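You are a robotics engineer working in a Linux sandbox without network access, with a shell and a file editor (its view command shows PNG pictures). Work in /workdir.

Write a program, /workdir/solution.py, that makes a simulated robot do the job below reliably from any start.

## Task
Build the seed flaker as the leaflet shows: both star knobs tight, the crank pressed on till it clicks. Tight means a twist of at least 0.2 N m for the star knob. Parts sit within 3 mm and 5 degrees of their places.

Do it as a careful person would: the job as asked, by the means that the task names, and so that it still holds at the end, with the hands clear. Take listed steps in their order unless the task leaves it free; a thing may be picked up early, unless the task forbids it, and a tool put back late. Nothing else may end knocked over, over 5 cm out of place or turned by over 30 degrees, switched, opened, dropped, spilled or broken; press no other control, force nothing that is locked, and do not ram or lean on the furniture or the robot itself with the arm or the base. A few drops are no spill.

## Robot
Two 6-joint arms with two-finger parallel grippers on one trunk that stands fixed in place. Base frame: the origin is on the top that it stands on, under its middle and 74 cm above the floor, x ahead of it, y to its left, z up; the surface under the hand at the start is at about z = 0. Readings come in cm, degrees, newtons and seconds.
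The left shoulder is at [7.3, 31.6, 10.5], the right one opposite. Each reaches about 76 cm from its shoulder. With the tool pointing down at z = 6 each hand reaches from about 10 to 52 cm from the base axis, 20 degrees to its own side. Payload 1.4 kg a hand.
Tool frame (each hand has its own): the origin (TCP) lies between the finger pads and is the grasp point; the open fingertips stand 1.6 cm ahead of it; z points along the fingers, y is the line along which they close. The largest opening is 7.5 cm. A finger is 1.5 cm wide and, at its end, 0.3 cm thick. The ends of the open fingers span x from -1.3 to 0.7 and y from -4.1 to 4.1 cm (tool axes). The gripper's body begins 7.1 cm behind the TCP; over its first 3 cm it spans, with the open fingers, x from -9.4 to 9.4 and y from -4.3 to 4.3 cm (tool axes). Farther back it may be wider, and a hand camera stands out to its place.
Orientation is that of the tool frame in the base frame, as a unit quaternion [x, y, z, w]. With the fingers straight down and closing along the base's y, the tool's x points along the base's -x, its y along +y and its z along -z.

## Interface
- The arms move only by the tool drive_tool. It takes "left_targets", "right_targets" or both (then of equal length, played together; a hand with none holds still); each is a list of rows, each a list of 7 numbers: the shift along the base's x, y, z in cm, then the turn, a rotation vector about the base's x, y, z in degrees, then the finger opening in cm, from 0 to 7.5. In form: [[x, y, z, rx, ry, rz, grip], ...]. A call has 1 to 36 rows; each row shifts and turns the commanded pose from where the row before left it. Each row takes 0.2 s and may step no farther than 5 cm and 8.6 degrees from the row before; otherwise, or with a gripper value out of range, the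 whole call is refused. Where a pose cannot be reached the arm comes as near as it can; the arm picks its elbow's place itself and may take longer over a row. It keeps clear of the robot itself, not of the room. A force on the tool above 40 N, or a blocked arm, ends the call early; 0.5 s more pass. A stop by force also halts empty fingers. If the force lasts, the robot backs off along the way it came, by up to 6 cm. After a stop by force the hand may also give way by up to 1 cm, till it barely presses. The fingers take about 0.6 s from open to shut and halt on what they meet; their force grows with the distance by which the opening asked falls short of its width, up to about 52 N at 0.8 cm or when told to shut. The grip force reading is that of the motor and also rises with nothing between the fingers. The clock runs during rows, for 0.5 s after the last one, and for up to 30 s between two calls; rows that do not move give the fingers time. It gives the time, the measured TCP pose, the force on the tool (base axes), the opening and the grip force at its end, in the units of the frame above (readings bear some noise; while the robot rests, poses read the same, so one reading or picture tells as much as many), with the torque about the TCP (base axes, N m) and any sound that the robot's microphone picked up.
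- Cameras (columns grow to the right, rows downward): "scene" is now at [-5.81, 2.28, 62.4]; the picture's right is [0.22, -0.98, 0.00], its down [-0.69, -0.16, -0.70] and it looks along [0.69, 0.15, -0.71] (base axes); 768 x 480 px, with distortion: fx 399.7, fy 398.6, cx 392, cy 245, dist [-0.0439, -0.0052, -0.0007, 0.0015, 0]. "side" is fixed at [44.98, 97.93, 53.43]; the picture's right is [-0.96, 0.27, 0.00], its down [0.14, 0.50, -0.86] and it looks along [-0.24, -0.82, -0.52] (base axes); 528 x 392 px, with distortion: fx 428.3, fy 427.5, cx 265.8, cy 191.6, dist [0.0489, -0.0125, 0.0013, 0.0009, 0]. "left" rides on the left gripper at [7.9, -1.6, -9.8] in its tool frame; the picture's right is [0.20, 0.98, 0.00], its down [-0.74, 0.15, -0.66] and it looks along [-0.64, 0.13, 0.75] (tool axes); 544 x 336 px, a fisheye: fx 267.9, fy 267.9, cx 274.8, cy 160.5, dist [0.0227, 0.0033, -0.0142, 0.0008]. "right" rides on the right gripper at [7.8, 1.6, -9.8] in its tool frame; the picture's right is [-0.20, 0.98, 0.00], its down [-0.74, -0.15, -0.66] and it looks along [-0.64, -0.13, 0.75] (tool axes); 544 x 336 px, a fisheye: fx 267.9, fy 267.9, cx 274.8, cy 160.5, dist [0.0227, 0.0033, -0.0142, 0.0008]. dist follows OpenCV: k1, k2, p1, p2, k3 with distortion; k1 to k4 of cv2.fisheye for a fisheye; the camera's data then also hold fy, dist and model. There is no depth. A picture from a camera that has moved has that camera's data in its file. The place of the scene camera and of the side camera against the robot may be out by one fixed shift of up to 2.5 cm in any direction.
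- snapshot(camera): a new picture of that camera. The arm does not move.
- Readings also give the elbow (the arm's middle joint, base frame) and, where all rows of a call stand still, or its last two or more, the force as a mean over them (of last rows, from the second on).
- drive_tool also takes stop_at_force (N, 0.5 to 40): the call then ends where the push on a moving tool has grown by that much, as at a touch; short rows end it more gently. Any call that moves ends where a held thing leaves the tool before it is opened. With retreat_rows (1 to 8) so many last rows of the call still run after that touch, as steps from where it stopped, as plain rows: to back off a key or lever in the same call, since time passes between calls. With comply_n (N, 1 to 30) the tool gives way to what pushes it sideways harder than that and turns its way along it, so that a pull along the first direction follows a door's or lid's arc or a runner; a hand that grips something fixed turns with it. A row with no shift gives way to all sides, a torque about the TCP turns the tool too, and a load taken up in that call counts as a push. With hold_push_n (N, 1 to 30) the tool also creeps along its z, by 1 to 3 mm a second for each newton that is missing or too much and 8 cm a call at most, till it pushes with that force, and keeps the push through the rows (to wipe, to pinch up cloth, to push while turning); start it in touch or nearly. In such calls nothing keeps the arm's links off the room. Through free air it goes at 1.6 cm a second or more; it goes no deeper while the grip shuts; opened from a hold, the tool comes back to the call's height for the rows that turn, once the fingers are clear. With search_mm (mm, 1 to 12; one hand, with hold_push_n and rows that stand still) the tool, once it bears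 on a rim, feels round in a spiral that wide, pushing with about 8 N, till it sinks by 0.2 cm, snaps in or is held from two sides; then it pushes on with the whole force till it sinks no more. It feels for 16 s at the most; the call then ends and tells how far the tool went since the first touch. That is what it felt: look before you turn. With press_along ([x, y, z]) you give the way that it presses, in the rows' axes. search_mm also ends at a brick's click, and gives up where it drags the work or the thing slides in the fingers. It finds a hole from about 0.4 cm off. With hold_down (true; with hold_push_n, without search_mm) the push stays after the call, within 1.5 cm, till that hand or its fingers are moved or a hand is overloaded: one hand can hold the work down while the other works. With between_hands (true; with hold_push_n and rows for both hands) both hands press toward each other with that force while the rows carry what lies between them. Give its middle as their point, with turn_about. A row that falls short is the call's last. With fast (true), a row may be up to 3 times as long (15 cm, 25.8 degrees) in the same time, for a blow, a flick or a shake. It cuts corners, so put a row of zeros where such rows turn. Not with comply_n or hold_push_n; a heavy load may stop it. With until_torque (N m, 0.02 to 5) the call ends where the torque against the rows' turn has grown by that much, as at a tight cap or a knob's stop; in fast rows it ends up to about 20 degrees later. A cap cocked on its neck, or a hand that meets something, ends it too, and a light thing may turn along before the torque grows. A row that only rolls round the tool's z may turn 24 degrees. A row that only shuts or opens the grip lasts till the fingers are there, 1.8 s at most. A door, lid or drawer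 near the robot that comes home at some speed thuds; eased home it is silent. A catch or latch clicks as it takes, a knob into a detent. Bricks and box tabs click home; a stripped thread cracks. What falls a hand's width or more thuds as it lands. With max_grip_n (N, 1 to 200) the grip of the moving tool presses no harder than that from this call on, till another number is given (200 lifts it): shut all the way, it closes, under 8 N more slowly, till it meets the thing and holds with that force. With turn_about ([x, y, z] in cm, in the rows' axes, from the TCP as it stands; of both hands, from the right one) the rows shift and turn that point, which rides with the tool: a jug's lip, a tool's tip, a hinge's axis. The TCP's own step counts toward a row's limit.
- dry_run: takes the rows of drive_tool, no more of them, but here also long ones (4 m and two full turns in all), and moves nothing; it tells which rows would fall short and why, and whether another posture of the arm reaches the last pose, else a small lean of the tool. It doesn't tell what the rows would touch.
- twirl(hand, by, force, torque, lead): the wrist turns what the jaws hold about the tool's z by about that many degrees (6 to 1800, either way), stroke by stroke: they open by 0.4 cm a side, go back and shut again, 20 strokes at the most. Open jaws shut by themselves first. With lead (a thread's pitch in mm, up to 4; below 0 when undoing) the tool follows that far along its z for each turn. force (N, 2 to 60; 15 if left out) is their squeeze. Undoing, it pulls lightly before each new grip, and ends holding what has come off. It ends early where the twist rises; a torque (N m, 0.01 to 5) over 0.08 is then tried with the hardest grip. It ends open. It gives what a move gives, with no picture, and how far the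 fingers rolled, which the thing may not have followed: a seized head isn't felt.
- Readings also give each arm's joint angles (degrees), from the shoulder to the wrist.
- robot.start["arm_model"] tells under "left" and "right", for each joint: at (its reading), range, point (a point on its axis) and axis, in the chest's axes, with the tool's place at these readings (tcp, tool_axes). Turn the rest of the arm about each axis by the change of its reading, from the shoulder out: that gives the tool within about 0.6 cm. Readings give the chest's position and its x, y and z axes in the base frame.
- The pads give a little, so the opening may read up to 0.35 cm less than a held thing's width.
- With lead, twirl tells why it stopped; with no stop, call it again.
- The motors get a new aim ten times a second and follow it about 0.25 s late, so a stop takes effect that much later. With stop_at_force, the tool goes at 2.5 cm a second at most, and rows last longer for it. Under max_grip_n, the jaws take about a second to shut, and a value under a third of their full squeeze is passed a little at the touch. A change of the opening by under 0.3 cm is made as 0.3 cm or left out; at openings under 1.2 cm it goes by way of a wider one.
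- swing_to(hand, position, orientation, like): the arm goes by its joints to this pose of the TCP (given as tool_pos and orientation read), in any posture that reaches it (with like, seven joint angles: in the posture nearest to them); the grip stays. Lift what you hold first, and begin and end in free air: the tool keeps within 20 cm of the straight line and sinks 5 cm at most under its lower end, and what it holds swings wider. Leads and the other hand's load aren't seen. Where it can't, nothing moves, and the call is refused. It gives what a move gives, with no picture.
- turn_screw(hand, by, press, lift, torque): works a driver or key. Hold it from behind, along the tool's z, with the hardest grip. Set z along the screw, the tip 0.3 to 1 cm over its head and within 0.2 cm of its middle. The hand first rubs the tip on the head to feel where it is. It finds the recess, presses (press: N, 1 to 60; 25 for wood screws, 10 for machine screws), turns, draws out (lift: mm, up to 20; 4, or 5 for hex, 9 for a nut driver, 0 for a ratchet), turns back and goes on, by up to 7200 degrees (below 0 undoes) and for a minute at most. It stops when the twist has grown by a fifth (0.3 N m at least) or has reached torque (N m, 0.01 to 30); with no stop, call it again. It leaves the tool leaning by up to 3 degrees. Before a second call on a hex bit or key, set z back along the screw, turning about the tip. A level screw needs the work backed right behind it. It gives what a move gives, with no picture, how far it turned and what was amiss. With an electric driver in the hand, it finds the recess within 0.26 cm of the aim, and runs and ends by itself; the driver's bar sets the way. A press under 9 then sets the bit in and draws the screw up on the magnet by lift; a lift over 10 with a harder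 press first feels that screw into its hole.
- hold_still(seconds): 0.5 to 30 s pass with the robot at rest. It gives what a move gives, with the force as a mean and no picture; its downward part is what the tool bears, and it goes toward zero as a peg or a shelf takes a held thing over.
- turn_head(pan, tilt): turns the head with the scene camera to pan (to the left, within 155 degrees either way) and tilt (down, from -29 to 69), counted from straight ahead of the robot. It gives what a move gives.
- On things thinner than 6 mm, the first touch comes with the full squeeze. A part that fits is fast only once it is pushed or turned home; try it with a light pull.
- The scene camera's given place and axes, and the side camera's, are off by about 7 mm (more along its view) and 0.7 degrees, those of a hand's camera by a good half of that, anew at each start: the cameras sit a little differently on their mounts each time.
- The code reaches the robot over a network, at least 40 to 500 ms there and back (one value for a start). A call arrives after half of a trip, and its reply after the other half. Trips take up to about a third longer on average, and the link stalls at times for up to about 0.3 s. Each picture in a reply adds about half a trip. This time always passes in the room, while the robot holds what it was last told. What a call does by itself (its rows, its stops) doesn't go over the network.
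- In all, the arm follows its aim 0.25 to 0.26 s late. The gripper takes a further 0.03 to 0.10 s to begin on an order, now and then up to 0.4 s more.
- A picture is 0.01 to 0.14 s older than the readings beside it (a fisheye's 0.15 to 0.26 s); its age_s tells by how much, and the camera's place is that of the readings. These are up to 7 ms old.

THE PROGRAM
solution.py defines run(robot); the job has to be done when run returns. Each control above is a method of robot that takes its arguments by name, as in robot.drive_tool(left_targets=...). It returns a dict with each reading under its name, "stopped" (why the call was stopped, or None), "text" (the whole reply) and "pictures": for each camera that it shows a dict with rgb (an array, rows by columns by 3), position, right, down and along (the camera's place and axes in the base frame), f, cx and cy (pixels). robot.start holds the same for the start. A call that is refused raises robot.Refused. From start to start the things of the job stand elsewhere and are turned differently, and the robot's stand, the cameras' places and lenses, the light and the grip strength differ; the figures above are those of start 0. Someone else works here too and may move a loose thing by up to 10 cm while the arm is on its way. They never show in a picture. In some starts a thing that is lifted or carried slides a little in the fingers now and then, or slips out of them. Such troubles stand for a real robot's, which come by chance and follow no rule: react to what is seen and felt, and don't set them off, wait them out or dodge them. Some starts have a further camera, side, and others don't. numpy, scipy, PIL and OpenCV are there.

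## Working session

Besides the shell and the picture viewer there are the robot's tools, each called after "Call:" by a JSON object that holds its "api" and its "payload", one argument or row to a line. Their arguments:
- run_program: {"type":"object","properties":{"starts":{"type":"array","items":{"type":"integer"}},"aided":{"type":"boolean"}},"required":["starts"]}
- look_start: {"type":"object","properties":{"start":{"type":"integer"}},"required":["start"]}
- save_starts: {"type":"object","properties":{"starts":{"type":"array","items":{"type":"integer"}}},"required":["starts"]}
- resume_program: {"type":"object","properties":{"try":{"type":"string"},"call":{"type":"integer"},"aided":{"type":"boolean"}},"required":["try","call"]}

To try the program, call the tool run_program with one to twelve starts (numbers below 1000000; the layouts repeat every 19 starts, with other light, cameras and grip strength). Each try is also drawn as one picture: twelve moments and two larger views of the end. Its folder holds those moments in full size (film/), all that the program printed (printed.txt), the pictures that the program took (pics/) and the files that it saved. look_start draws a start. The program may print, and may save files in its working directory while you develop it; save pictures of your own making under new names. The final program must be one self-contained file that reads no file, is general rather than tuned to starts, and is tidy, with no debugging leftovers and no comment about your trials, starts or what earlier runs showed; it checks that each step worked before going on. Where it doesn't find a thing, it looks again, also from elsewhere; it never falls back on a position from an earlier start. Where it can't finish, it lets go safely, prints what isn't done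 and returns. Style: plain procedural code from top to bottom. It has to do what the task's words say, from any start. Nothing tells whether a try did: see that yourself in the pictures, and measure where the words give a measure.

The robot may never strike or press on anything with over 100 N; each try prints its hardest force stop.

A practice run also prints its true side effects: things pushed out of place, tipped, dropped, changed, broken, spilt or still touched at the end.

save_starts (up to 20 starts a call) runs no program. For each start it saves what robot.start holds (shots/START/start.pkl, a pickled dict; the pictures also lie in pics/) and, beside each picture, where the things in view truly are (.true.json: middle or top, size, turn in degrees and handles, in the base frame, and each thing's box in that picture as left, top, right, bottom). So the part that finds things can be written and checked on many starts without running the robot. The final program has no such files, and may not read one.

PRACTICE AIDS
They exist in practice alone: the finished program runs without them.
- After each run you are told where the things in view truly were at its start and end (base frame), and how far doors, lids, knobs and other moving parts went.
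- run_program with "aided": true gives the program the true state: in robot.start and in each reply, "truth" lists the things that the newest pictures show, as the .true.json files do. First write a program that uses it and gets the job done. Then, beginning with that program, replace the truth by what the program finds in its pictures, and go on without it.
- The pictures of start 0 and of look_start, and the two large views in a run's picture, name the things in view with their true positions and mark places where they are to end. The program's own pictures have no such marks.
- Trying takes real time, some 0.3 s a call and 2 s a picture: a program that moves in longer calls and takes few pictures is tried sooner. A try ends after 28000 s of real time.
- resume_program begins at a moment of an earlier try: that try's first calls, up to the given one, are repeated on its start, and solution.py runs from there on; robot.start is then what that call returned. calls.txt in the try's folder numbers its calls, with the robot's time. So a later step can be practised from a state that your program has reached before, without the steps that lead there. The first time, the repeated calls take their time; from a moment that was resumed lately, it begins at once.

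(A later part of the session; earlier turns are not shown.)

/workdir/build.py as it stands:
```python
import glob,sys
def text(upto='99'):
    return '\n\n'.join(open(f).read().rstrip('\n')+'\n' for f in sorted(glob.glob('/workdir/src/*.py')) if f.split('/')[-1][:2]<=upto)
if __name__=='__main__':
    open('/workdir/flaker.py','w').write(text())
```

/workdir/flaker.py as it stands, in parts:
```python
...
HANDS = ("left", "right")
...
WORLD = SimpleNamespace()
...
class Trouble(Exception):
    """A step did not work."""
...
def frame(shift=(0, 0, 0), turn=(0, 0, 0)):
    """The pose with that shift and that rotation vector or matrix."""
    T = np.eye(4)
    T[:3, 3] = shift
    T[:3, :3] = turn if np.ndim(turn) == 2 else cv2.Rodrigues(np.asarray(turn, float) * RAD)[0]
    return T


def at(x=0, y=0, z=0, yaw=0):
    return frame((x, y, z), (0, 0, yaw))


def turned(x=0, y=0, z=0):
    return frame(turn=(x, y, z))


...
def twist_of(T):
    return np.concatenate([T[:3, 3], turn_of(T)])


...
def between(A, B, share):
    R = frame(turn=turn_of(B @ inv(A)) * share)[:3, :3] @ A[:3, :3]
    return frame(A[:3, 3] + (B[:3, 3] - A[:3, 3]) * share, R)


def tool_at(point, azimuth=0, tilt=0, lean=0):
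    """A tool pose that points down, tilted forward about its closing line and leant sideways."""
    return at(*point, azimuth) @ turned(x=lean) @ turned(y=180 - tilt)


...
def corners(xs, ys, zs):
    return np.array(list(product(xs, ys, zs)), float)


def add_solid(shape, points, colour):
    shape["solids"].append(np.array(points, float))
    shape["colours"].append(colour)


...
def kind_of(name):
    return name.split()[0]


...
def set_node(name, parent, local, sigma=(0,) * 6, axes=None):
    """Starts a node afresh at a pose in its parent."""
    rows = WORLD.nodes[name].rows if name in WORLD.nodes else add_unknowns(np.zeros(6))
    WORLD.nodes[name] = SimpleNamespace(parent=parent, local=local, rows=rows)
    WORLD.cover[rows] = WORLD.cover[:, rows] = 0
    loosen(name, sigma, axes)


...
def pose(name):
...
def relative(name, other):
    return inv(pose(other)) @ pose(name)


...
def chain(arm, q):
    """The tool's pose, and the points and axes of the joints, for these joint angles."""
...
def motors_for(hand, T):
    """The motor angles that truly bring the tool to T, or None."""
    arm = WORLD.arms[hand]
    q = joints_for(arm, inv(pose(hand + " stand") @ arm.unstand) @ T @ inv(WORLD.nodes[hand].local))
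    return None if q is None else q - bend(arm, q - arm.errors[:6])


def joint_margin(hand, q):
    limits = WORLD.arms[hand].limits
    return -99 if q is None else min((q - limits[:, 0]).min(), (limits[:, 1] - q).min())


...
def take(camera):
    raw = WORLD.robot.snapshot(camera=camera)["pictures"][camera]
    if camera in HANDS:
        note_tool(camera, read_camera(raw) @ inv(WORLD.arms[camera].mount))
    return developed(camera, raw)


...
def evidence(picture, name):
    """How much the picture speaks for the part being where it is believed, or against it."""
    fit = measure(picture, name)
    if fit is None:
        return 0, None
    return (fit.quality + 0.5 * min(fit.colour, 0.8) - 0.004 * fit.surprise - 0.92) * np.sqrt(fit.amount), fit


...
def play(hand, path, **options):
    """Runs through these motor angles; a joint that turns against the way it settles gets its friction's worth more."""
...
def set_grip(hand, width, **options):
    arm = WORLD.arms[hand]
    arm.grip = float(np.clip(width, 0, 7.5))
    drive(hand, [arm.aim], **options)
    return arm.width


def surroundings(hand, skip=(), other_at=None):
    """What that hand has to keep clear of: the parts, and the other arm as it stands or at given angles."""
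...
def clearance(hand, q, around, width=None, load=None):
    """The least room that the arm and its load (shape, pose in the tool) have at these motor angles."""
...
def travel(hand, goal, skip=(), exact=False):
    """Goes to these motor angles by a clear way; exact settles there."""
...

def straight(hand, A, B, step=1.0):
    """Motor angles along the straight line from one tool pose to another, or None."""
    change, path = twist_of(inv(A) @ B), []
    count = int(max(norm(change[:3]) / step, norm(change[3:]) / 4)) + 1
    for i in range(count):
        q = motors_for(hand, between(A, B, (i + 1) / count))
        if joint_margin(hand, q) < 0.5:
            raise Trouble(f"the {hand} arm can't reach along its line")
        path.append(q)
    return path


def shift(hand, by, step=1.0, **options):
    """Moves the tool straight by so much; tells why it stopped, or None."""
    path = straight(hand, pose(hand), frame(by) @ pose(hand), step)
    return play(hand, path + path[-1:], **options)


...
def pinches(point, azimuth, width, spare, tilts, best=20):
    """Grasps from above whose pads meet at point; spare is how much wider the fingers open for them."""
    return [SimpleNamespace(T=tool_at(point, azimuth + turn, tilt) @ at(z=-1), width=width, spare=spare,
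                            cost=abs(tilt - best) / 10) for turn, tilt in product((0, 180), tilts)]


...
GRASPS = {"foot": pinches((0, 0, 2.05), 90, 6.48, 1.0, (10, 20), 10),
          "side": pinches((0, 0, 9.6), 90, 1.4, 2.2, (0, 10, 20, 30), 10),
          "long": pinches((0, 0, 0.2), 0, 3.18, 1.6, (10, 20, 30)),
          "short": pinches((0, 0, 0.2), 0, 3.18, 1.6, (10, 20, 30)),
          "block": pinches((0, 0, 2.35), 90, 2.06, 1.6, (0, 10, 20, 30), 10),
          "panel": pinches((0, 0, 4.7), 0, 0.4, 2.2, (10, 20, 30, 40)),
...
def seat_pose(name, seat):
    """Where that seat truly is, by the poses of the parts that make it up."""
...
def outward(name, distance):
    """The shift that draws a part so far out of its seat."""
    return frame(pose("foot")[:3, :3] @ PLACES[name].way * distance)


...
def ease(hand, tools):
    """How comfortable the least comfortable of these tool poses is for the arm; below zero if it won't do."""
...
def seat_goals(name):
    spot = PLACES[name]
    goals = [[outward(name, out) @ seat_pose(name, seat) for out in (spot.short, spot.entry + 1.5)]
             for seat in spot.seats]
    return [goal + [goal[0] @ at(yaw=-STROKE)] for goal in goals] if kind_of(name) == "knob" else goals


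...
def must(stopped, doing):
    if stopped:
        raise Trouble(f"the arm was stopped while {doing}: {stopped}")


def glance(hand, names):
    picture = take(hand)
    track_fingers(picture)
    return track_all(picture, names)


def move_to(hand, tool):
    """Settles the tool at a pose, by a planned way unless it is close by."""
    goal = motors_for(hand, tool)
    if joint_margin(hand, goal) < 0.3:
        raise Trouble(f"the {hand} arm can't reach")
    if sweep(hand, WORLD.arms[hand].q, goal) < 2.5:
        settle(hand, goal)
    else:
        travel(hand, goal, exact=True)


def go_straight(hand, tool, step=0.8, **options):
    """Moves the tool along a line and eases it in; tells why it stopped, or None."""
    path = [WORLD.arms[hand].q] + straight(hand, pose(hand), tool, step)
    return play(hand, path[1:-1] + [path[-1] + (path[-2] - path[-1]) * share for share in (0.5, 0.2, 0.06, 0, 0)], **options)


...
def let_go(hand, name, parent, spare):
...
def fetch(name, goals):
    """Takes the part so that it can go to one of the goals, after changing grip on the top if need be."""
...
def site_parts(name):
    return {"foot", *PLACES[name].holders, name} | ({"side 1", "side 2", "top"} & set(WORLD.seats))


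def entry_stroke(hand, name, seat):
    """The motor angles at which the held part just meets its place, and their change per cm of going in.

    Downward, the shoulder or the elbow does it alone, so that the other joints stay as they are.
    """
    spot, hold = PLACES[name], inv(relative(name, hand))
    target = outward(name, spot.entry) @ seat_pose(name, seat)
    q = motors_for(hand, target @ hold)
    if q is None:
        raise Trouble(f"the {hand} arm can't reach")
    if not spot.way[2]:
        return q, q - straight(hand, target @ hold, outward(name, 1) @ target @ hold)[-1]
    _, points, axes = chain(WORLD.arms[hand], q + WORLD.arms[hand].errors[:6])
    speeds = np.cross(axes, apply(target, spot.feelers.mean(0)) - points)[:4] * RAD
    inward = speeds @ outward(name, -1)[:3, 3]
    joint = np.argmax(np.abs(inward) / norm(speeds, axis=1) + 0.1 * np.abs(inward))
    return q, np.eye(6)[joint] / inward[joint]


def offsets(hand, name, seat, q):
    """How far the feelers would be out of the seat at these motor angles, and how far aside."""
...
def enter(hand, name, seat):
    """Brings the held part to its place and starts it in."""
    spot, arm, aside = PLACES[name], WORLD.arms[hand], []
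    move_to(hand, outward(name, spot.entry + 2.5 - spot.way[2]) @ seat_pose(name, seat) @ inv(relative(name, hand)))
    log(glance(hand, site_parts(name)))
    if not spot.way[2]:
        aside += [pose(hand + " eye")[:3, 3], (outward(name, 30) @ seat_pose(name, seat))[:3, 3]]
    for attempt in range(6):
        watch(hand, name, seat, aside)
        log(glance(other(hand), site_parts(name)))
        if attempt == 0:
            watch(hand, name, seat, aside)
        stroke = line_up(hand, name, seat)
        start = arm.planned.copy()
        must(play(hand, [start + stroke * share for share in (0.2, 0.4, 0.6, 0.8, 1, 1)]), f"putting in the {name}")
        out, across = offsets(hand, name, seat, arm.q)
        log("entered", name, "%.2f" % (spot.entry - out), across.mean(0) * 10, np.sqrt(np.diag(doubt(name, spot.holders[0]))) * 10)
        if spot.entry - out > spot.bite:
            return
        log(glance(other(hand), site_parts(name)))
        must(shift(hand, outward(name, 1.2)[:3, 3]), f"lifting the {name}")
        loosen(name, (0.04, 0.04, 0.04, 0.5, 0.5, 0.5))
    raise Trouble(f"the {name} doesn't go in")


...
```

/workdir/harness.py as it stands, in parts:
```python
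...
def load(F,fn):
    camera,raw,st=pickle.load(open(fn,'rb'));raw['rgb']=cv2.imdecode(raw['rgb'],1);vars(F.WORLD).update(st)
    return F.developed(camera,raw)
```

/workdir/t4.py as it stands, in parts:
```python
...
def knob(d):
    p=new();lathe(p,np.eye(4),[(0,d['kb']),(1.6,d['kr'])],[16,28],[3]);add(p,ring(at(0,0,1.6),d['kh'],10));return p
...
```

View /workdir/v/show.jpg

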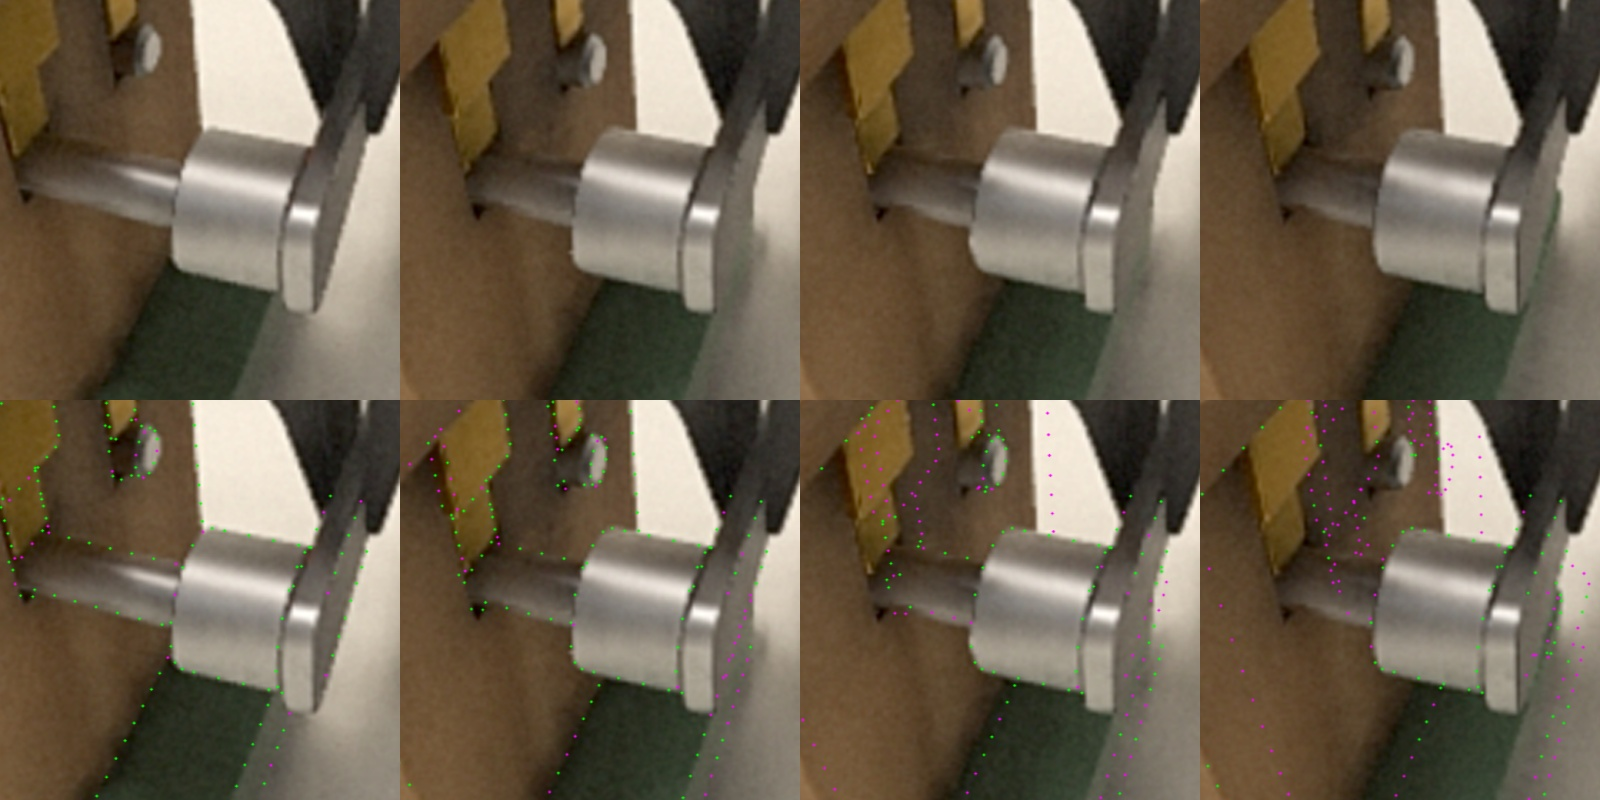

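```bash
cd /workdir; cat > src/87_crank.py <<'E'
def press(hand, name, seat, force):
    """Aims the soft arm so that the held part presses along its way in with that force."""
    arm = WORLD.arms[hand]
    T = outward(name, offsets(hand, name, seat, arm.q)[0] - 0.2 * np.sign(force)) @ seat_pose(name, seat)
    q = straight(hand, pose(hand), T @ inv(relative(name, hand)))[-1]
    _, points, axes = chain(arm, q + arm.errors[:6])
    q = q + np.cross(axes, T[:3, 3] - points) @ outward(name, -force / 100)[:3, 3] / STIFFNESS
    must(play(hand, [(q + arm.planned) / 2, q, q, q]), f"pressing on the {name}")
    log("push", force, "%.2f" % offsets(hand, name, seat, arm.q)[0], offsets(hand, name, seat, arm.q)[1])
    return any(sound in str(WORLD.reply.get("heard")) for sound in ("snap", "click"))


def press_on(hand, name, seat):
    """Slides the held crank on to its shaft and presses ever harder until it clicks."""
    for _ in range(3):
        enter(hand, name, seat)
        clicked = any(press(hand, name, seat, force) for force in (0, 1, 2, 3, 5, 8, 11, 13, 15, 17, 19, 21, 23, 25))
        for force in (8, 2, 0, -3, 0):
            press(hand, name, seat, force)
        if clicked and offsets(hand, name, seat, WORLD.arms[hand].q)[0] < 0.5:
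            break
        must(shift(hand, outward(name, 3)[:3, 3], 0.5), f"drawing off the {name}")
    else:
        raise Trouble(f"the {name} doesn't click")
    let_go(hand, name, "foot", PLACES[name].spare)
    WORLD.robot.hold_still(seconds=3)
    picture, merits = take(hand), {}
    for turn in range(0, 360, 15):
        set_node(name, "foot", seat @ turned(x=turn), (0.1, 0.1, 0.1, 7, 1, 1))
        merits[turn] = evidence(picture, name)[0]
    log({k: round(v, 1) for k, v in merits.items()})
    WORLD.seats[name] = seat @ turned(x=max(merits, key=merits.get))
    set_node(name, "foot", WORLD.seats[name], (0.1, 0.1, 0.1, 7, 1, 1))


def slide_in(hand, name, seat):
    """Starts the drawer in, then pushes it home with the fingertips on both sides of its knob."""
    spot = PLACES[name]
    enter(hand, name, seat)
    must(go_straight(hand, outward(name, spot.short) @ seat_pose(name, seat) @ inv(relative(name, hand)), 0.5), f"putting in the {name}")
    log("home", name, offsets(hand, name, seat, WORLD.arms[hand].q))
    let_go(hand, name, "foot", spot.spare)
    log(glance(hand, site_parts(name)))
    tips = tool_at((0, -0.6, 1.9), 90, 46) @ at(z=-1.55)
    WORLD.arms[hand].grip = 3.5
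    move_to(hand, outward(name, 2) @ pose(name) @ tips)
    must(go_straight(hand, outward(name, -0.8) @ seat_pose(name, seat) @ tips, 0.35), f"pushing in the {name}")
    log("pushed", twist_of(inv(seat_pose(name, seat) @ tips) @ pose(hand)))
    must(shift(hand, outward(name, 3)[:3, 3] + UP), f"leaving the {name}")
    set_node(name, "foot", seat, (0.08, 0.3, 0.03, 0.3, 0.3, 0.5))
    WORLD.seats[name] = seat
    for camera in HANDS:
        log(glance(camera, site_parts(name)))
    log("seated", name, twist_of(inv(seat) @ relative(name, "foot")))
E
cat > src/90_job.py <<'E'
def fit(name):
    hand, i = fetch(name, seat_goals(name))
    {"knob": screw_on, "crank": press_on, "drawer": slide_in}.get(kind_of(name), put)(hand, name, PLACES[name].seats[i])
E
./mk 027 got "
        t=time.time();press_on('left','crank',PLACES['crank'].seats[0]);r.check('crank');log('T',time.time()-t,r.tr)
        go('drawer','hopper','lid');park('left');park('right');log('T',time.time()-t,r.tr)
"
```

```text
runs/027_start0 568
```

Call:
{"api": "resume_program", "payload": {
  "try": "027_start0",
  "call": 568
}}

```text
start 0: the program ran to its end; ended at 1426 s after 31 calls; force stops 0; side effects: none; picture: runs/031_start0/film.png
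truly, at the start (base frame, cm): flaker foot middle [40.7, 20.4, 1.3], turned 85.0 degrees; flaker side middle [44.5, 45.5, 7.0], turned -90.0 degrees; guard panel middle [42.0, 55.2, 3.4], turned -90.0 degrees; bearing block middle [33.0, 44.0, 1.9], turned -90.0 degrees; bearing block middle [27.0, 44.0, 1.9], turned -90.0 degrees; flaker side middle [44.5, 39.0, 7.0], turned 90.0 degrees; guard panel middle [47.5, 55.2, 3.4], turned -90.0 degrees; bearing block middle [33.0, 38.2, 1.9], turned -90.0 degrees; bearing block middle [27.0, 38.2, 1.9], turned -90.0 degrees; long roller middle [26.5, -4.4, 2.0], turned 0.0 degrees; short roller middle [33.2, -3.0, 2.0], turned 0.0 degrees; flaker top middle [30.5, 54.5, 1.9], turned -90.0 degrees; seed hopper middle [49.7, -21.7, 3.9], turned -171.0 degrees; hopper lid middle [34.8, -22.0, 2.1], turned -90.0 degrees; flake drawer middle [44.4, -11.0, 2.2], turned -90.0 degrees; star knob middle [26.0, -17.5, 1.2], turned -90.0 degrees
truly, at the end (base frame, cm): flaker foot middle [29.2, 16.1, 1.3], turned -81.0 degrees; flaker side middle [28.5, 20.0, 7.6], turned -80.0 degrees; guard panel middle [33.0, 16.7, 9.4], turned 100.0 degrees; bearing block middle [28.3, 11.8, 10.9], turned -81.0 degrees; bearing block middle [26.9, 19.7, 10.9], turned -80.0 degrees; flaker side middle [29.9, 12.1, 7.6], turned 99.0 degrees; guard panel middle [25.4, 15.5, 9.4], turned 100.0 degrees; bearing block middle [31.5, 12.4, 10.9], turned -81.0 degrees; bearing block middle [30.1, 20.3, 10.9], turned -80.0 degrees; long roller middle [27.8, 14.4, 9.0], turned -170.0 degrees; short roller middle [30.8, 16.3, 9.0], turned -170.0 degrees; flaker top middle [29.2, 16.0, 13.0], turned -80.0 degrees; seed hopper middle [49.7, -21.7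, 3.9], turned -171.0 degrees; hopper lid middle [34.8, -22.0, 2.1], turned -90.0 degrees; flake drawer middle [44.4, -11.0, 2.2], turned -90.0 degrees; star knob middle [28.5, 20.0, 14.3], turned -60.0 degrees
Traceback (most recent call last):
  File "solution.py", line 12, in run
    go('drawer','hopper','lid');park('left');park('right');log('T',time.time()-t,r.tr)
    ~~^^^^^^^^^^^^^^^^^^^^^^^^^
  File "solution.py", line 8, in go
    for n in names: fit(n);r.check(n)
                    ~~~^^^
line 2015, in fit
    hand, i = fetch(name, seat_goals(name))
              ~~~~~^^^^^^^^^^^^^^^^^^^^^^^^
line 1705, in fetch
    raise Trouble(f"no hand can bring the {name} to its place")
flaker.Trouble: no hand can bring the drawer to its place
```

```bash
cd /workdir; W=300 ./lg 031 | grep -v ' [lr][0-9]*} .*) $' | grep -v ' pic '; cat runs/031*/printed.txt; grep '{0:' runs/031*/log.txt | sed 's/np.float64//g'
```

```text
575 line crank 0.45 [ 0. -1.07 -2.58] [2.58 2.57 0.72] [1. 1. 1. 1. 1. 1.]
576 line crank 0.19 [ 0. -1.24 0.18] [1.24 0.47 0.77] [ True True True True True True]
577 line crank 0.18 [0. 0.28 0.71] [0.71 0.71 0.16] [ True True True True True True]
578 line crank 0.27 [ 0. 0.15 -0.66] [0.66 0.66 0.05] [ True True True True True True]
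579 line crank 0.15 [ 0. 0.03 -0.1 ] [0.1 0.17 0.14] [ True True True True True True]
580 entered crank 0.42 [0. 0. 0.77] [ 0.4 0.56 0.6 28.58 9.46 7.83]
581 push 0 1.20 [[ 0. -0.15 0.05]]
582 push 1 0.35 [[ 0. -0.07 0.1 ]]
583 push 2 0.05 [[ 0. -0.01 0.1 ]]
584 push 3 -0.07 [[ 0. -0.06 0.12]]
585 push 5 -0.19 [[ 0. -0.1 0.12]]
586 push 8 -0.30 [[ 0. -0.12 0.12]]
587 push 11 -0.45 [[ 0. -0.18 0.18]]
588 push 13 -0.54 [[ 0. -0.2 0.24]]
589 push 15 -0.66 [[ 0. -0.24 0.29]]
590 l4} t=1412 ([31.23, 8.31, 11.07], [2.0, -19.4, 2.0], 0.44) {'heard': 'snap'}
590 push 17 -0.85 [[ 0. -0.32 0.32]]
591 push 8 -0.56 [[ 0. -0.12 0.35]]
592 push 2 -0.18 [[ 0. -0.01 0.23]]
593 push 0 0.13 [[ 0. -0.07 0.02]]
594 push -3 0.45 [[ 0. -0.08 0.05]]
595 push 0 0.28 [[ 0. -0.08 0.03]]
598 hold_still {'seconds': 3} t=1426 
599 CHECK crank
599 T 81.55414485931396 75.61801862716675
Traceback (most recent call last):
  File "solution.py", line 12, in run
    go('drawer','hopper','lid');park('left');park('right');log('T',time.time()-t,r.tr)
    ~~^^^^^^^^^^^^^^^^^^^^^^^^^
  File "solution.py", line 8, in go
    for n in names: fit(n);r.check(n)
                    ~~~^^^
line 2015, in fit
    hand, i = fetch(name, seat_goals(name))
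              ~~~~~^^^^^^^^^^^^^^^^^^^^^^^^
line 1705, in fetch
    raise Trouble(f"no hand can bring the {name} to its place")
flaker.Trouble: no hand can bring the drawer to its place

599 {0: (-1.3), 15: (-1.0), 30: (-0.9), 45: (-1.2), 60: (-0.8), 75: (-1.2), 90: (-1.7), 105: (-2.3), 120: (-1.8), 135: (0.1), 150: (0.3), 165: (1.0), 180: (1.1), 195: (1.1), 210: (1.3), 225: (1.2), 240: (1.3), 255: (1.4), 270: (1.9), 285: (1.9), 300: (-1.0), 315: (-1.5), 330: (-1.5), 345: (-1.6)}
```

```bash
cd /workdir; cat > t9.py <<'E'
import pickle,harness,flaker as F
from flaker import *
n0,st=pickle.load(open('runs/031_start0/ck_crank.pkl','rb'));vars(WORLD).update(st)
name='drawer';print(twist_of(pose(name)))
goals=seat_goals(name)
for hand in HANDS:
  ar=surroundings(hand,[name],[])
  for g in GRASPS[name]:
    t=pose(name)@g.T
    print(hand,'take',motors_for(hand,t),ease(hand,[t]),motors_for(hand,t) is not None and clearance(hand,motors_for(hand,t),ar,7.5))
    for T in goals[0]:
        q=motors_for(hand,T@g.T);print('    ',q,round(joint_margin(hand,q)),q is not None and clearance(hand,q,ar,7.2))
print(WORLD.arms['left'].limits)
E
python3 t9.py
```

```text
[ 42.35 -11.14   0.38  -0.11   0.09 -89.57]
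left take [ 55.6   53.15  48.99  53.12 121.66  47.02] 6.711475878367933 1.7425743793055037
     [ 62.13 -19.79 136.82  47.87 126.75  65.29] 38 0.17229205742645515
     [ 83.08 -18.16 135.26  61.96 128.85  90.39] 26 -0.0008026105207346035
left take [ 58.29  46.03  65.75  37.13 130.27  45.76] 7.268068396497925 1.2551244193775815
     [ 70.54 -20.05 140.06  47.28 137.92  73.26] 35 0.3043840457101986
     [ 92.   -13.5  135.49  66.31 137.86 103.12] 15 -3.2540532334179986
left take None -1 False
     [  34.58    8.38  113.25   83.4    70.86 -144.21] -26 -2.533048104537098
     [  46.9    -2.9   124.38   78.09   65.73 -131.75] -14 -3.001574431735585
left take None -1 False
     [  30.67   16.72  108.03   91.06   67.39 -151.76] -34 -2.6393136091666736
     [  41.2     5.18  121.09   84.6    61.25 -141.87] -24 -3.1506698157383344
right take [ 31.37  15.08 111.41  21.89 105.46  28.33] 8.165940239151917 1.7420014076465886
     [ 76.64  36.17  72.58  54.69 119.67  63.92] 33 0.17207292507557226
     [ 85.21  32.49  78.01  58.29 121.58  73.82] 30 -3.4447806254006554
right take [ 33.96  10.5  122.32   6.74 111.45  27.31] 8.173959856475395 1.2542765957670863
     [ 80.09  33.32  80.58  46.35 129.61  64.7 ] 42 -1.2003035935423494
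     [ 88.99  31.47  82.79  53.97 131.88  76.38] 34 -5.2818210683754865
right take [  22.98   69.61   19.25  123.59   74.7  -159.58] -1 -0.7438358495098587
     None -99 False
     [  69.9    61.71   27.09  109.47   57.83 -123.96] -21 -3.0022030930870045
right take None -1 False
     None -99 False
     None -99 False
[[-148.  173.]
 [ -88.  118.]
 [   2.  175.]
 [ -88.   88.]
 [   2.  178.]
 [-118.  118.]]
```

```bash
cd /workdir; cat > ed.py <<'E'
def sub(f,a,b):
    import glob
    f=glob.glob('src/%s*'%f)[0]
    s=open(f).read(); assert s.count(a)==1,(f,a,s.count(a)); open(f,'w').write(s.replace(a,b))
E
python3 - <<'E'
from ed import sub
sub('70','''pinches((0, 2.3, 2.6), 90, 6.4, 1.1, (35, 45), 40),''','''[grasp for x in (-1.6, 1.6) for grasp in pinches((x, -0.1, 2.9), 0, 1.0, 2.0, (0, 15, 30), 10)],''')
sub('70','(0, -1, 0), 0.8, 4.2)','(0, -1, 0), 0.8, 4.4)')
sub('20','''    add_solid(shape, corners((-a, a), (length - wall, length), (0, h)), "wood")
''','''    for ys in ((0, 0.4), (length - wall, length)):
        add_solid(shape, corners((-a, a), ys, (0, h)), "wood")
''')
sub('87','''    tips = tool_at((0, -0.6, 1.9), 90, 46) @ at(z=-1.55)
    WORLD.arms[hand].grip = 3.5
''','''    tips = at(0, -2.5, 1.3) @ turned(x=20) @ frame(turn=WORLD.arms[hand].grasp.T[:3, :3]) @ at(z=-1.55)
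    set_grip(hand, 0)
''')
sub('87','with the fingertips on both sides of its knob','by its knob with shut fingers')
sub('87','(8, 2, 0, -3, 0)','(8, 2, 0, -2, 0)')
sub('87','[0] < 0.5:','[0] < 0.7:')
E
python3 build.py; sed -i 's/ar,7.5/ar,3/;s/ar,7.2/ar,1.8/' t9.py; python3 t9.py
```

```text
[ 42.35 -11.14   0.38  -0.11   0.09 -89.57]
left take None -1 False
     [ 55.36  -6.76 124.41  60.26  93.97 -27.73] 28 0.05143752388989142
     [ 71.72 -11.58 128.33  61.11  93.92 -11.38] 27 -0.24963365127922899
left take None -1 False
     [ 49.21 -20.5  133.84  51.68  86.11 -32.96] 36 0.08403291850808525
     [ 69.03 -27.67 137.99  52.78  90.8  -13.6 ] 35 -2.0122688349894613
left take [ 47.15  45.05  61.83  48.04  73.55 -41.8 ] 7.4475205147546255 2.063374117062828
     [ 39.94 -33.41 143.13  44.59  74.78 -39.06] 32 0.08958687630889894
     [ 64.33 -44.96 147.67  46.05  85.61 -16.5 ] 27 -4.050920060239411
left take [ 47.6   57.02  38.45  82.07  93.88 134.44] -1 2.3023080300545447
     [ 41.27 -24.72 137.18  65.4   94.   138.17] -20 0.07106676175564797
     [ 65.11 -33.34 141.32  69.8   93.91 162.01] -44 0.4013382953123834
left take None -1 False
     [ 50.12 -11.52 127.52  74.83 101.65 147.84] -30 0.06105639844789046
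     [ 69.47 -16.94 131.58  77.92  96.93 166.7 ] -49 2.1558752215380785
left take None -1 False
     [ 55.97   2.37 117.97  85.19 106.28 155.8 ] -38 0.051344811736004026
     [ 72.    -1.49 122.1   87.    98.53 169.99] -52 2.7480204837321027
left take None -1 False
     [ 58.41  -0.34 118.41  59.8   93.96 -24.69] 28 0.051465361348566496
     [ 72.96  -4.43 122.25  60.01  93.91 -10.14] 28 2.4709800553748256
left take None -1 False
     [ 53.63 -13.98 129.42  48.99  87.09 -28.61] 39 0.07142016117449757
     [ 70.99 -19.79 133.47  49.28  91.29 -11.7 ] 39 1.0657827963016686
left take [ 49.65  52.43  48.69  52.93  74.52 -39.35] 6.721573100892886 2.0638784893422897
     [ 46.69 -27.14 140.45  38.96  77.55 -32.59] 35 0.01763812689321842
     [ 67.84 -36.05 144.9   39.47  87.31 -13.39] 30 -1.8983670044261274
left take None -1 False
     [ 47.68 -18.32 133.28  62.85  93.97 144.58] -27 0.057551296040730726
     [ 68.35 -25.17 137.36  65.54  93.9  165.25] -47 2.3769538756607034
left take None -1 False
     [ 54.33  -5.04 122.07  74.28 100.67 151.97] -34 0.05144807712668964
     [ 71.31  -9.57 126.02  76.16  96.46 168.48] -50 2.059219363543492
left take None -1 False
     [ 58.89   8.71 111.03  86.3  104.91 158.43] -40 0.05137761899616411
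     [ 73.18   5.32 115.05  87.3   97.94 171.01] -53 2.0832044662861513
right take [ 24.38  26.1   91.37  61.9   87.85 115.97] -1 2.301665507350793
     [ 70.45  38.74  65.72  74.35  87.74 151.97] -34 0.051230905480239564
     [ 78.64  31.62  77.09  70.03  87.77 160.17] -42 -0.1403311392690707
right take [ 30.45  32.98  79.62  74.62 100.66 122.86] -1 2.0475868040498924
     None -99 False
     [ 80.76  49.84  45.44  97.79  92.59 162.75] -45 -2.712293040298862
right take [ 35.84  43.25  64.85  90.16 111.59 131.26] -1 2.062630787010382
     None -99 False
     None -99 False
right take [ 35.38  35.98  75.84  67.51  87.71 -53.04] 8.22477315631956 2.3016535043270463
     None -99 False
     [ 82.44  61.63  23.83  93.29  87.74 -16.03] -5 -2.7795324429268113
right take [ 29.89  27.65  87.87  56.07  74.84 -57.58] 8.233099695058195 1.7873656140455623
     [ 73.01  44.36  55.32  65.56  81.05 -24.54] 22 0.060855597067685174
     [ 80.67  36.72  68.16  59.54  82.93 -17.07] 28 -1.2296652933096706
right take [ 23.76  22.03  98.07  45.82  60.65 -61.3 ] 8.240793396981825 1.0898781168088831
     [ 70.25  29.51  82.66  39.68  73.55 -24.57] 48 0.05147387183973162
     [ 78.53  22.92  92.53  34.72  77.43 -17.06] 53 0.3632684725686115
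right take [ 19.87  23.51  95.2   60.71  87.88 111.45] 6.630937488546261 2.3022068139701184
     [ 68.28  31.73  77.09  70.03  87.73 149.8 ] -32 0.05124018247363349
     [ 76.92  24.81  87.42  66.53  87.76 158.45] -40 0.7213951313234954
right take [ 26.39  29.21  85.51  71.6  101.2  118.73] -1 2.158493149386367
     [ 71.37  48.19  48.52  95.49  94.79 153.59] -36 0.07083380272941575
     [ 79.36  39.87  62.91  90.2   92.93 161.4 ] -43 -1.2647114825855752
right take [ 32.24  38.06  73.54  85.14 112.72 127.52] -1 2.06322224751808
     None -99 False
     None -99 False
right take [ 31.72  31.83  82.53  65.01  87.73 -56.69] 8.32166584225971 2.3022214979814684
     [ 73.81  56.99  33.    88.85  87.69 -24.67] -1 0.05699796990448558
     [ 81.28  46.3   52.51  79.97  87.73 -17.2 ] 8 -2.8304760232417987
right take [ 25.77  24.64  92.32  55.62  74.34 -61.79] 8.32891608850536 1.796695665004842
     [ 71.18  36.29  68.94  60.24  80.62 -26.34] 28 0.05121973907143573
     [ 79.25  29.32  79.91  55.34  82.58 -18.45] 33 -0.5144253941624637
right take [ 19.19  20.15 100.59  47.59  59.71 -66.37] 8.335598789164408 1.7495072643086726
     [ 68.04  23.54  91.51  37.35  72.56 -26.61] 51 0.05148966112994824
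     [ 76.78  16.72 101.07  32.7   76.59 -18.63] 55 1.0503755409640814
[[-148.  173.]
 [ -88.  118.]
 [   2.  175.]
 [ -88.   88.]
 [   2.  178.]
 [-118.  118.]]
```

```bash
cd /workdir; python3 - <<'E'
from ed import sub
sub('80','''    move_to(hand, outward(name, spot.entry + 2.5 - spot.way[2]) @ seat_pose(name, seat) @ inv(relative(name, hand)))
    log(glance(hand, site_parts(name)))
    if not spot.way[2]:
        aside += [pose(hand + " eye")[:3, 3], (outward(name, 30) @ seat_pose(name, seat))[:3, 3]]
''','''    before = outward(name, spot.entry + 1.5) @ seat_pose(name, seat) @ inv(relative(name, hand))
    if spot.way[2]:
        move_to(hand, before)
    else:
        travel(hand, reach(hand, at(z=0.7) @ before))
        aside += [pose(hand + " eye")[:3, 3], (outward(name, 30) @ seat_pose(name, seat))[:3, 3]]
    log(glance(hand, site_parts(name)))
''')
sub('80','''    goal = motors_for(hand, tool)
    if joint_margin(hand, goal) < 0.3:
        raise Trouble(f"the {hand} arm can't reach")
''','''    goal = reach(hand, tool)
''')
sub('80','''    q = motors_for(hand, target @ hold)
    if q is None:
        raise Trouble(f"the {hand} arm can't reach")
    if not spot.way[2]:
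        return q, q - straight(hand, target @ hold, outward(name, 1) @ target @ hold)[-1]
''','''    q = reach(hand, target @ hold)
    if not spot.way[2]:
        return q, q - reach(hand, outward(name, 1) @ target @ hold)
''')
sub('50','''def straight(hand, A, B, step=1.0):
    """Motor angles along the straight line from one tool pose to another, or None."""
    change, path = twist_of(inv(A) @ B), []
    count = int(max(norm(change[:3]) / step, norm(change[3:]) / 4)) + 1
    for i in range(count):
        q = motors_for(hand, between(A, B, (i + 1) / count))
        if joint_margin(hand, q) < 0.5:
            raise Trouble(f"the {hand} arm can't reach along its line")
        path.append(q)
    return path
''','''def reach(hand, tool):
    q = motors_for(hand, tool)
    if joint_margin(hand, q) < 0.3:
        raise Trouble(f"the {hand} arm can't reach")
    return q


def straight(hand, A, B, step=1.0):
    """Motor angles along the straight line from one tool pose to another."""
    change = twist_of(inv(A) @ B)
    count = int(max(norm(change[:3]) / step, norm(change[3:]) / 4)) + 1
    return [reach(hand, between(A, B, (i + 1) / count)) for i in range(count)]
''')
sub('87','q = straight(hand, pose(hand), T @ inv(relative(name, hand)))[-1]','q = reach(hand, T @ inv(relative(name, hand)))')
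sub('87','''    spot = PLACES[name]
    enter(hand, name, seat)
    must(go_straight(hand, outward(name, spot.short) @ seat_pose(name, seat) @ inv(relative(name, hand)), 0.5), f"putting in the {name}")''','''    spot = PLACES[name]
    enter(hand, name, at(z=0.2) @ seat)
    goal = outward(name, spot.short) @ seat_pose(name, at(z=0.1) @ seat) @ inv(relative(name, hand))
    must(go_straight(hand, goal, 0.5), f"putting in the {name}")''')
E
./mk 031 crank "
        t=time.time()
        go('drawer','hopper','lid');park('left');park('right');log('T',time.time()-t,r.tr)
"
```

```text
runs/031_start0 599
```

Call:
{"api": "resume_program", "payload": {
  "try": "031_start0",
  "call": 599
}}

```text
start 0: the program ran to its end; ended at 1654 s after 106 calls; force stops 0; side effects: fl drawer is still touched; picture: runs/032_start0/film.png
truly, at the start (base frame, cm): flaker foot middle [40.7, 20.4, 1.3], turned 85.0 degrees; flaker side middle [44.5, 45.5, 7.0], turned -90.0 degrees; guard panel middle [42.0, 55.2, 3.4], turned -90.0 degrees; bearing block middle [33.0, 44.0, 1.9], turned -90.0 degrees; bearing block middle [27.0, 44.0, 1.9], turned -90.0 degrees; flaker side middle [44.5, 39.0, 7.0], turned 90.0 degrees; guard panel middle [47.5, 55.2, 3.4], turned -90.0 degrees; bearing block middle [33.0, 38.2, 1.9], turned -90.0 degrees; bearing block middle [27.0, 38.2, 1.9], turned -90.0 degrees; long roller middle [26.5, -4.4, 2.0], turned 0.0 degrees; short roller middle [33.2, -3.0, 2.0], turned 0.0 degrees; flaker top middle [30.5, 54.5, 1.9], turned -90.0 degrees; seed hopper middle [49.7, -21.7, 3.9], turned -171.0 degrees; hopper lid middle [34.8, -22.0, 2.1], turned -90.0 degrees; flake drawer middle [44.4, -11.0, 2.2], turned -90.0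 degrees; star knob middle [26.0, -17.5, 1.2], turned -90.0 degrees
truly, at the end (base frame, cm): flaker foot middle [29.2, 16.1, 1.3], turned -81.0 degrees; flaker side middle [28.6, 20.0, 7.6], turned -80.0 degrees; guard panel middle [33.1, 16.7, 9.4], turned 100.0 degrees; bearing block middle [28.3, 11.8, 10.9], turned -81.0 degrees; bearing block middle [27.0, 19.7, 10.9], turned -80.0 degrees; flaker side middle [29.9, 12.1, 7.6], turned 99.0 degrees; guard panel middle [25.4, 15.5, 9.4], turned 100.0 degrees; bearing block middle [31.5, 12.4, 10.9], turned -81.0 degrees; bearing block middle [30.2, 20.3, 10.9], turned -80.0 degrees; long roller middle [27.9, 14.4, 9.0], turned -170.0 degrees; short roller middle [30.9, 16.3, 9.0], turned -170.0 degrees; flaker top middle [29.3, 16.0, 13.0], turned -80.0 degrees; seed hopper middle [49.7, -21.7, 3.9], turned -171.0 degrees; hopper lid middle [34.8, -22.0, 2.1], turned -90.0 degrees; flake drawer middle [17.1, 13.4, 4.7], turned -76.0 degrees; star knob middle [28.6, 20.0, 14.3], turned -60.0 degrees
, in run
    go('drawer','hopper','lid');park('left');park('right');log('T',time.time()-t,r.tr)
    ~~^^^^^^^^^^^^^^^^^^^^^^^^^
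  File "solution.py", line 8, in go
    for n in names: fit(n);r.check(n)
                    ~~~^^^
line 2019, in fit
    {"knob": screw_on, "crank": press_on, "drawer": slide_in}.get(kind_of(name), put)(hand, name, PLACES[name].seats[i])
    ~~~~~~~~~~~~~~~~~~~~~~~~~~~~~~~~~~~~~~~~~~~~~~~~~~~~~~~~~~~~~~~~~~~~~~~~~~~~~~~~~^^^^^^^^^^^^^^^^^^^^^^^^^^^^^^^^^^^
line 1998, in slide_in
    enter(hand, name, at(z=0.2) @ seat)
    ~~~~~^^^^^^^^^^^^^^^^^^^^^^^^^^^^^^
line 1810, in enter
    raise Trouble(f"the {name} doesn't go in")
flaker.Trouble: the drawer doesn't go in
```

```bash
cd /workdir; W=300 ./lg 032 | grep -v ' [lr][0-9]*} .*) $' | grep -v ' pic '
```

```text
601 over drawer [-0.06 0.27 -0.09 -0.04 0.21 -0.03]
603 over drawer [ 0.04 0.05 0.04 -0.08 0.3 -0.03]
605 at drawer [ 0.06 0. 0.05 -0.28 0.07 -0.09] 0.91
616 line drawer 1.96 [ 1.37 0. -8.86] [9.57 9.78 3.04] [1. 1. 1. 1. 1. 1.]
617 line drawer 1.82 [ 1.69 0. -5.81] [6.04 5.07 2.15] [ True True True True True True]
618 line drawer 1.69 [ 1.74 0. -5.61] [5.97 4.97 1.95] [ True True True True True True]
619 line drawer 1.64 [ 1.5 0. -5.89] [6.07 5.18 1.84] [ True True True True True True]
620 line drawer 1.61 [ 1.53 0. -5.66] [5.94 5.01 2.05] [ True True True True True True]
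621 line drawer 1.60 [ 1.23 0. -5.76] [6.02 5.27 1.77] [ True True True True True True]
622 line drawer 1.60 [ 1.18 0. -5.51] [5.74 5.3 2.4 ] [ True True True True True True]
623 line drawer 1.58 [ 0.92 0. -5.5 ] [5.53 4.78 2.12] [ True True True True True True]
624 line drawer 1.59 [ 0.91 0. -5.28] [5.43 4.58 2.28] [ True True True True True True]
625 entered drawer -1.53 [ 0.9 0. -6.04] [2.24 0.72 1.12 4.2 7.59 7.41]
632 line drawer 1.90 [ 1.22 0. -7.29] [7.44 6.31 2.66] [1. 1. 1. 1. 1. 1.]
633 line drawer 1.93 [-0.03 0. -6.86] [6.96 5.93 2.72] [ True True True True True True]
634 line drawer 1.95 [-0.2 0. -6.76] [6.85 6.12 3.14] [ True True True True True True]
635 line drawer 1.94 [-0.06 0. -6.65] [6.69 5.5 3.09] [ True True True True True True]
636 line drawer 1.91 [-0.13 0. -6.32] [6.41 5.13 2.85] [ True True True True True True]
637 line drawer 1.90 [-0.16 0. -5.71] [5.86 4.57 2.84] [ True True True True True True]
638 line drawer 1.90 [ 0.04 0. -5.66] [5.7 4.82 2.85] [ True True True True True True]
639 line drawer 1.91 [-0.22 0. -6.36] [6.37 5.37 2.85] [ True True True True True True]
640 line drawer 1.91 [-0.31 0. -6.12] [6.17 5.31 2.82] [ True True True True True True]
641 entered drawer -1.79 [ 0.29 0. -6.65] [1.36 0.62 0.72 2.89 5.52 4.6 ]
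648 line drawer 1.95 [ 1.41 0. -5.72] [6.28 3.71 3.29] [1. 1. 1. 1. 1. 1.]
649 line drawer 2.00 [ 0.87 0. -5.04] [5.29 4.54 2.52] [ True True True True True True]
650 line drawer 2.00 [ 0.48 0. -5.65] [5.68 5.1 3.11] [ True True True True True True]
651 line drawer 2.01 [ 0.5 0. -5.84] [5.93 5.15 2.73] [ True True True True True True]
652 line drawer 2.01 [ 0.29 0. -6.06] [6.11 5.36 2.98] [ True True True True True True]
653 line drawer 2.02 [ 0.31 0. -6.31] [6.41 5.81 3.22] [ True True True True True True]
654 line drawer 1.99 [ 0.44 0. -5.98] [5.99 5.09 2.78] [ True True True True True True]
655 line drawer 2.01 [ 0.15 0. -6.22] [6.27 5.36 3.05] [ True True True True True True]
656 line drawer 2.00 [ 0.39 0. -6.41] [6.49 5.4 2.98] [ True True True True True True]
657 entered drawer -2.06 [ 0.6 0. -14.29] [0.92 0.53 0.62 2.41 4.62 2.87]
664 line drawer 2.16 [ 1.74 0. -15.92] [16.5 17.06 5.07] [1. 1. 1. 1. 1. 1.]
665 line drawer 2.01 [ 1. 0. -11.44] [11.51 10.52 3.18] [ True True True True True True]
666 line drawer 2.01 [ 1.45 0. -8.8 ] [8.9 7.97 2.95] [ True True True True True True]
667 line drawer 1.97 [ 1.21 0. -7.53] [7.56 6.49 3.02] [ True True True True True True]
668 line drawer 1.98 [ 1.51 0. -7.75] [7.96 7.35 2.66] [ True True True True True True]
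669 line drawer 1.96 [ 1.73 0. -6.68] [6.75 5.73 2.9 ] [ True True True True True True]
670 line drawer 1.96 [ 1.53 0. -6.56] [6.79 5.97 2.62] [ True True True True True True]
671 line drawer 1.96 [ 1.59 0. -6.36] [6.53 5.82 2.59] [ True True True True True True]
672 line drawer 1.96 [ 1.61 0. -6.28] [6.36 5.66 2.54] [ True True True True True True]
673 entered drawer -1.88 [ 1.98 0. -7.13] [1.99 0.69 1.13 3.53 8.62 7.07]
679 line drawer 1.87 [ 1.98 0. -6.23] [6.62 5.86 2.09] [1. 1. 1. 1. 1. 1.]
680 line drawer 1.93 [ 0.83 0. -5.81] [5.86 5.13 2.86] [ True True True True True True]
681 line drawer 1.93 [ 0.93 0. -5.81] [5.95 5.24 2.86] [ True True True True True True]
682 line drawer 1.92 [ 1.07 0. -6.32] [6.33 5.46 2.66] [ True True True True True True]
683 line drawer 1.91 [ 0.79 0. -6.62] [6.84 6.03 2.82] [ True True True True True True]
684 line drawer 1.94 [ 0.69 0. -6.96] [7.07 6.46 3.1 ] [ True True True True True True]
685 line drawer 1.91 [ 0.91 0. -6.54] [6.59 5.63 2.64] [ True True True True True True]
686 line drawer 1.87 [ 0.75 0. -6.51] [6.52 5.39 2.96] [ True True True True True True]
687 line drawer 1.90 [ 0.58 0. -6.39] [6.4 5.6 2.88] [ True True True True True True]
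688 entered drawer -1.83 [ 1.35 0. -6.85] [1.45 0.58 0.85 2.77 6.7 5.15]
694 line drawer 1.99 [ 0.6 0. -6.29] [6.34 5.42 2.64] [1. 1. 1. 1. 1. 1.]
695 line drawer 2.01 [-0.87 0. -6.14] [6.2 5.25 2.8 ] [ True True True True True True]
696 line drawer 2.02 [-0.85 0. -6.09] [6.25 5.14 2.92] [ True True True True True True]
697 line drawer 2.02 [-0.91 0. -6.38] [6.5 5.46 2.98] [ True True True True True True]
698 line drawer 2.02 [-0.95 0. -6.28] [6.36 5.52 3.3 ] [ True True True True True True]
699 line drawer 2.02 [-0.89 0. -6.23] [6.33 5.44 3.37] [ True True True True True True]
700 line drawer 2.01 [-0.79 0. -6.27] [6.39 5.35 2.96] [ True True True True True True]
701 line drawer 2.02 [-0.96 0. -6.46] [6.69 5.31 3.07] [ True True True True True True]
702 line drawer 2.04 [-0.77 0. -6.77] [6.94 5.91 3.25] [ True True True True True True]
703 entered drawer -1.98 [-0.57 0. -7.23] [1.51 0.63 0.74 2.41 5.66 5.37]
```

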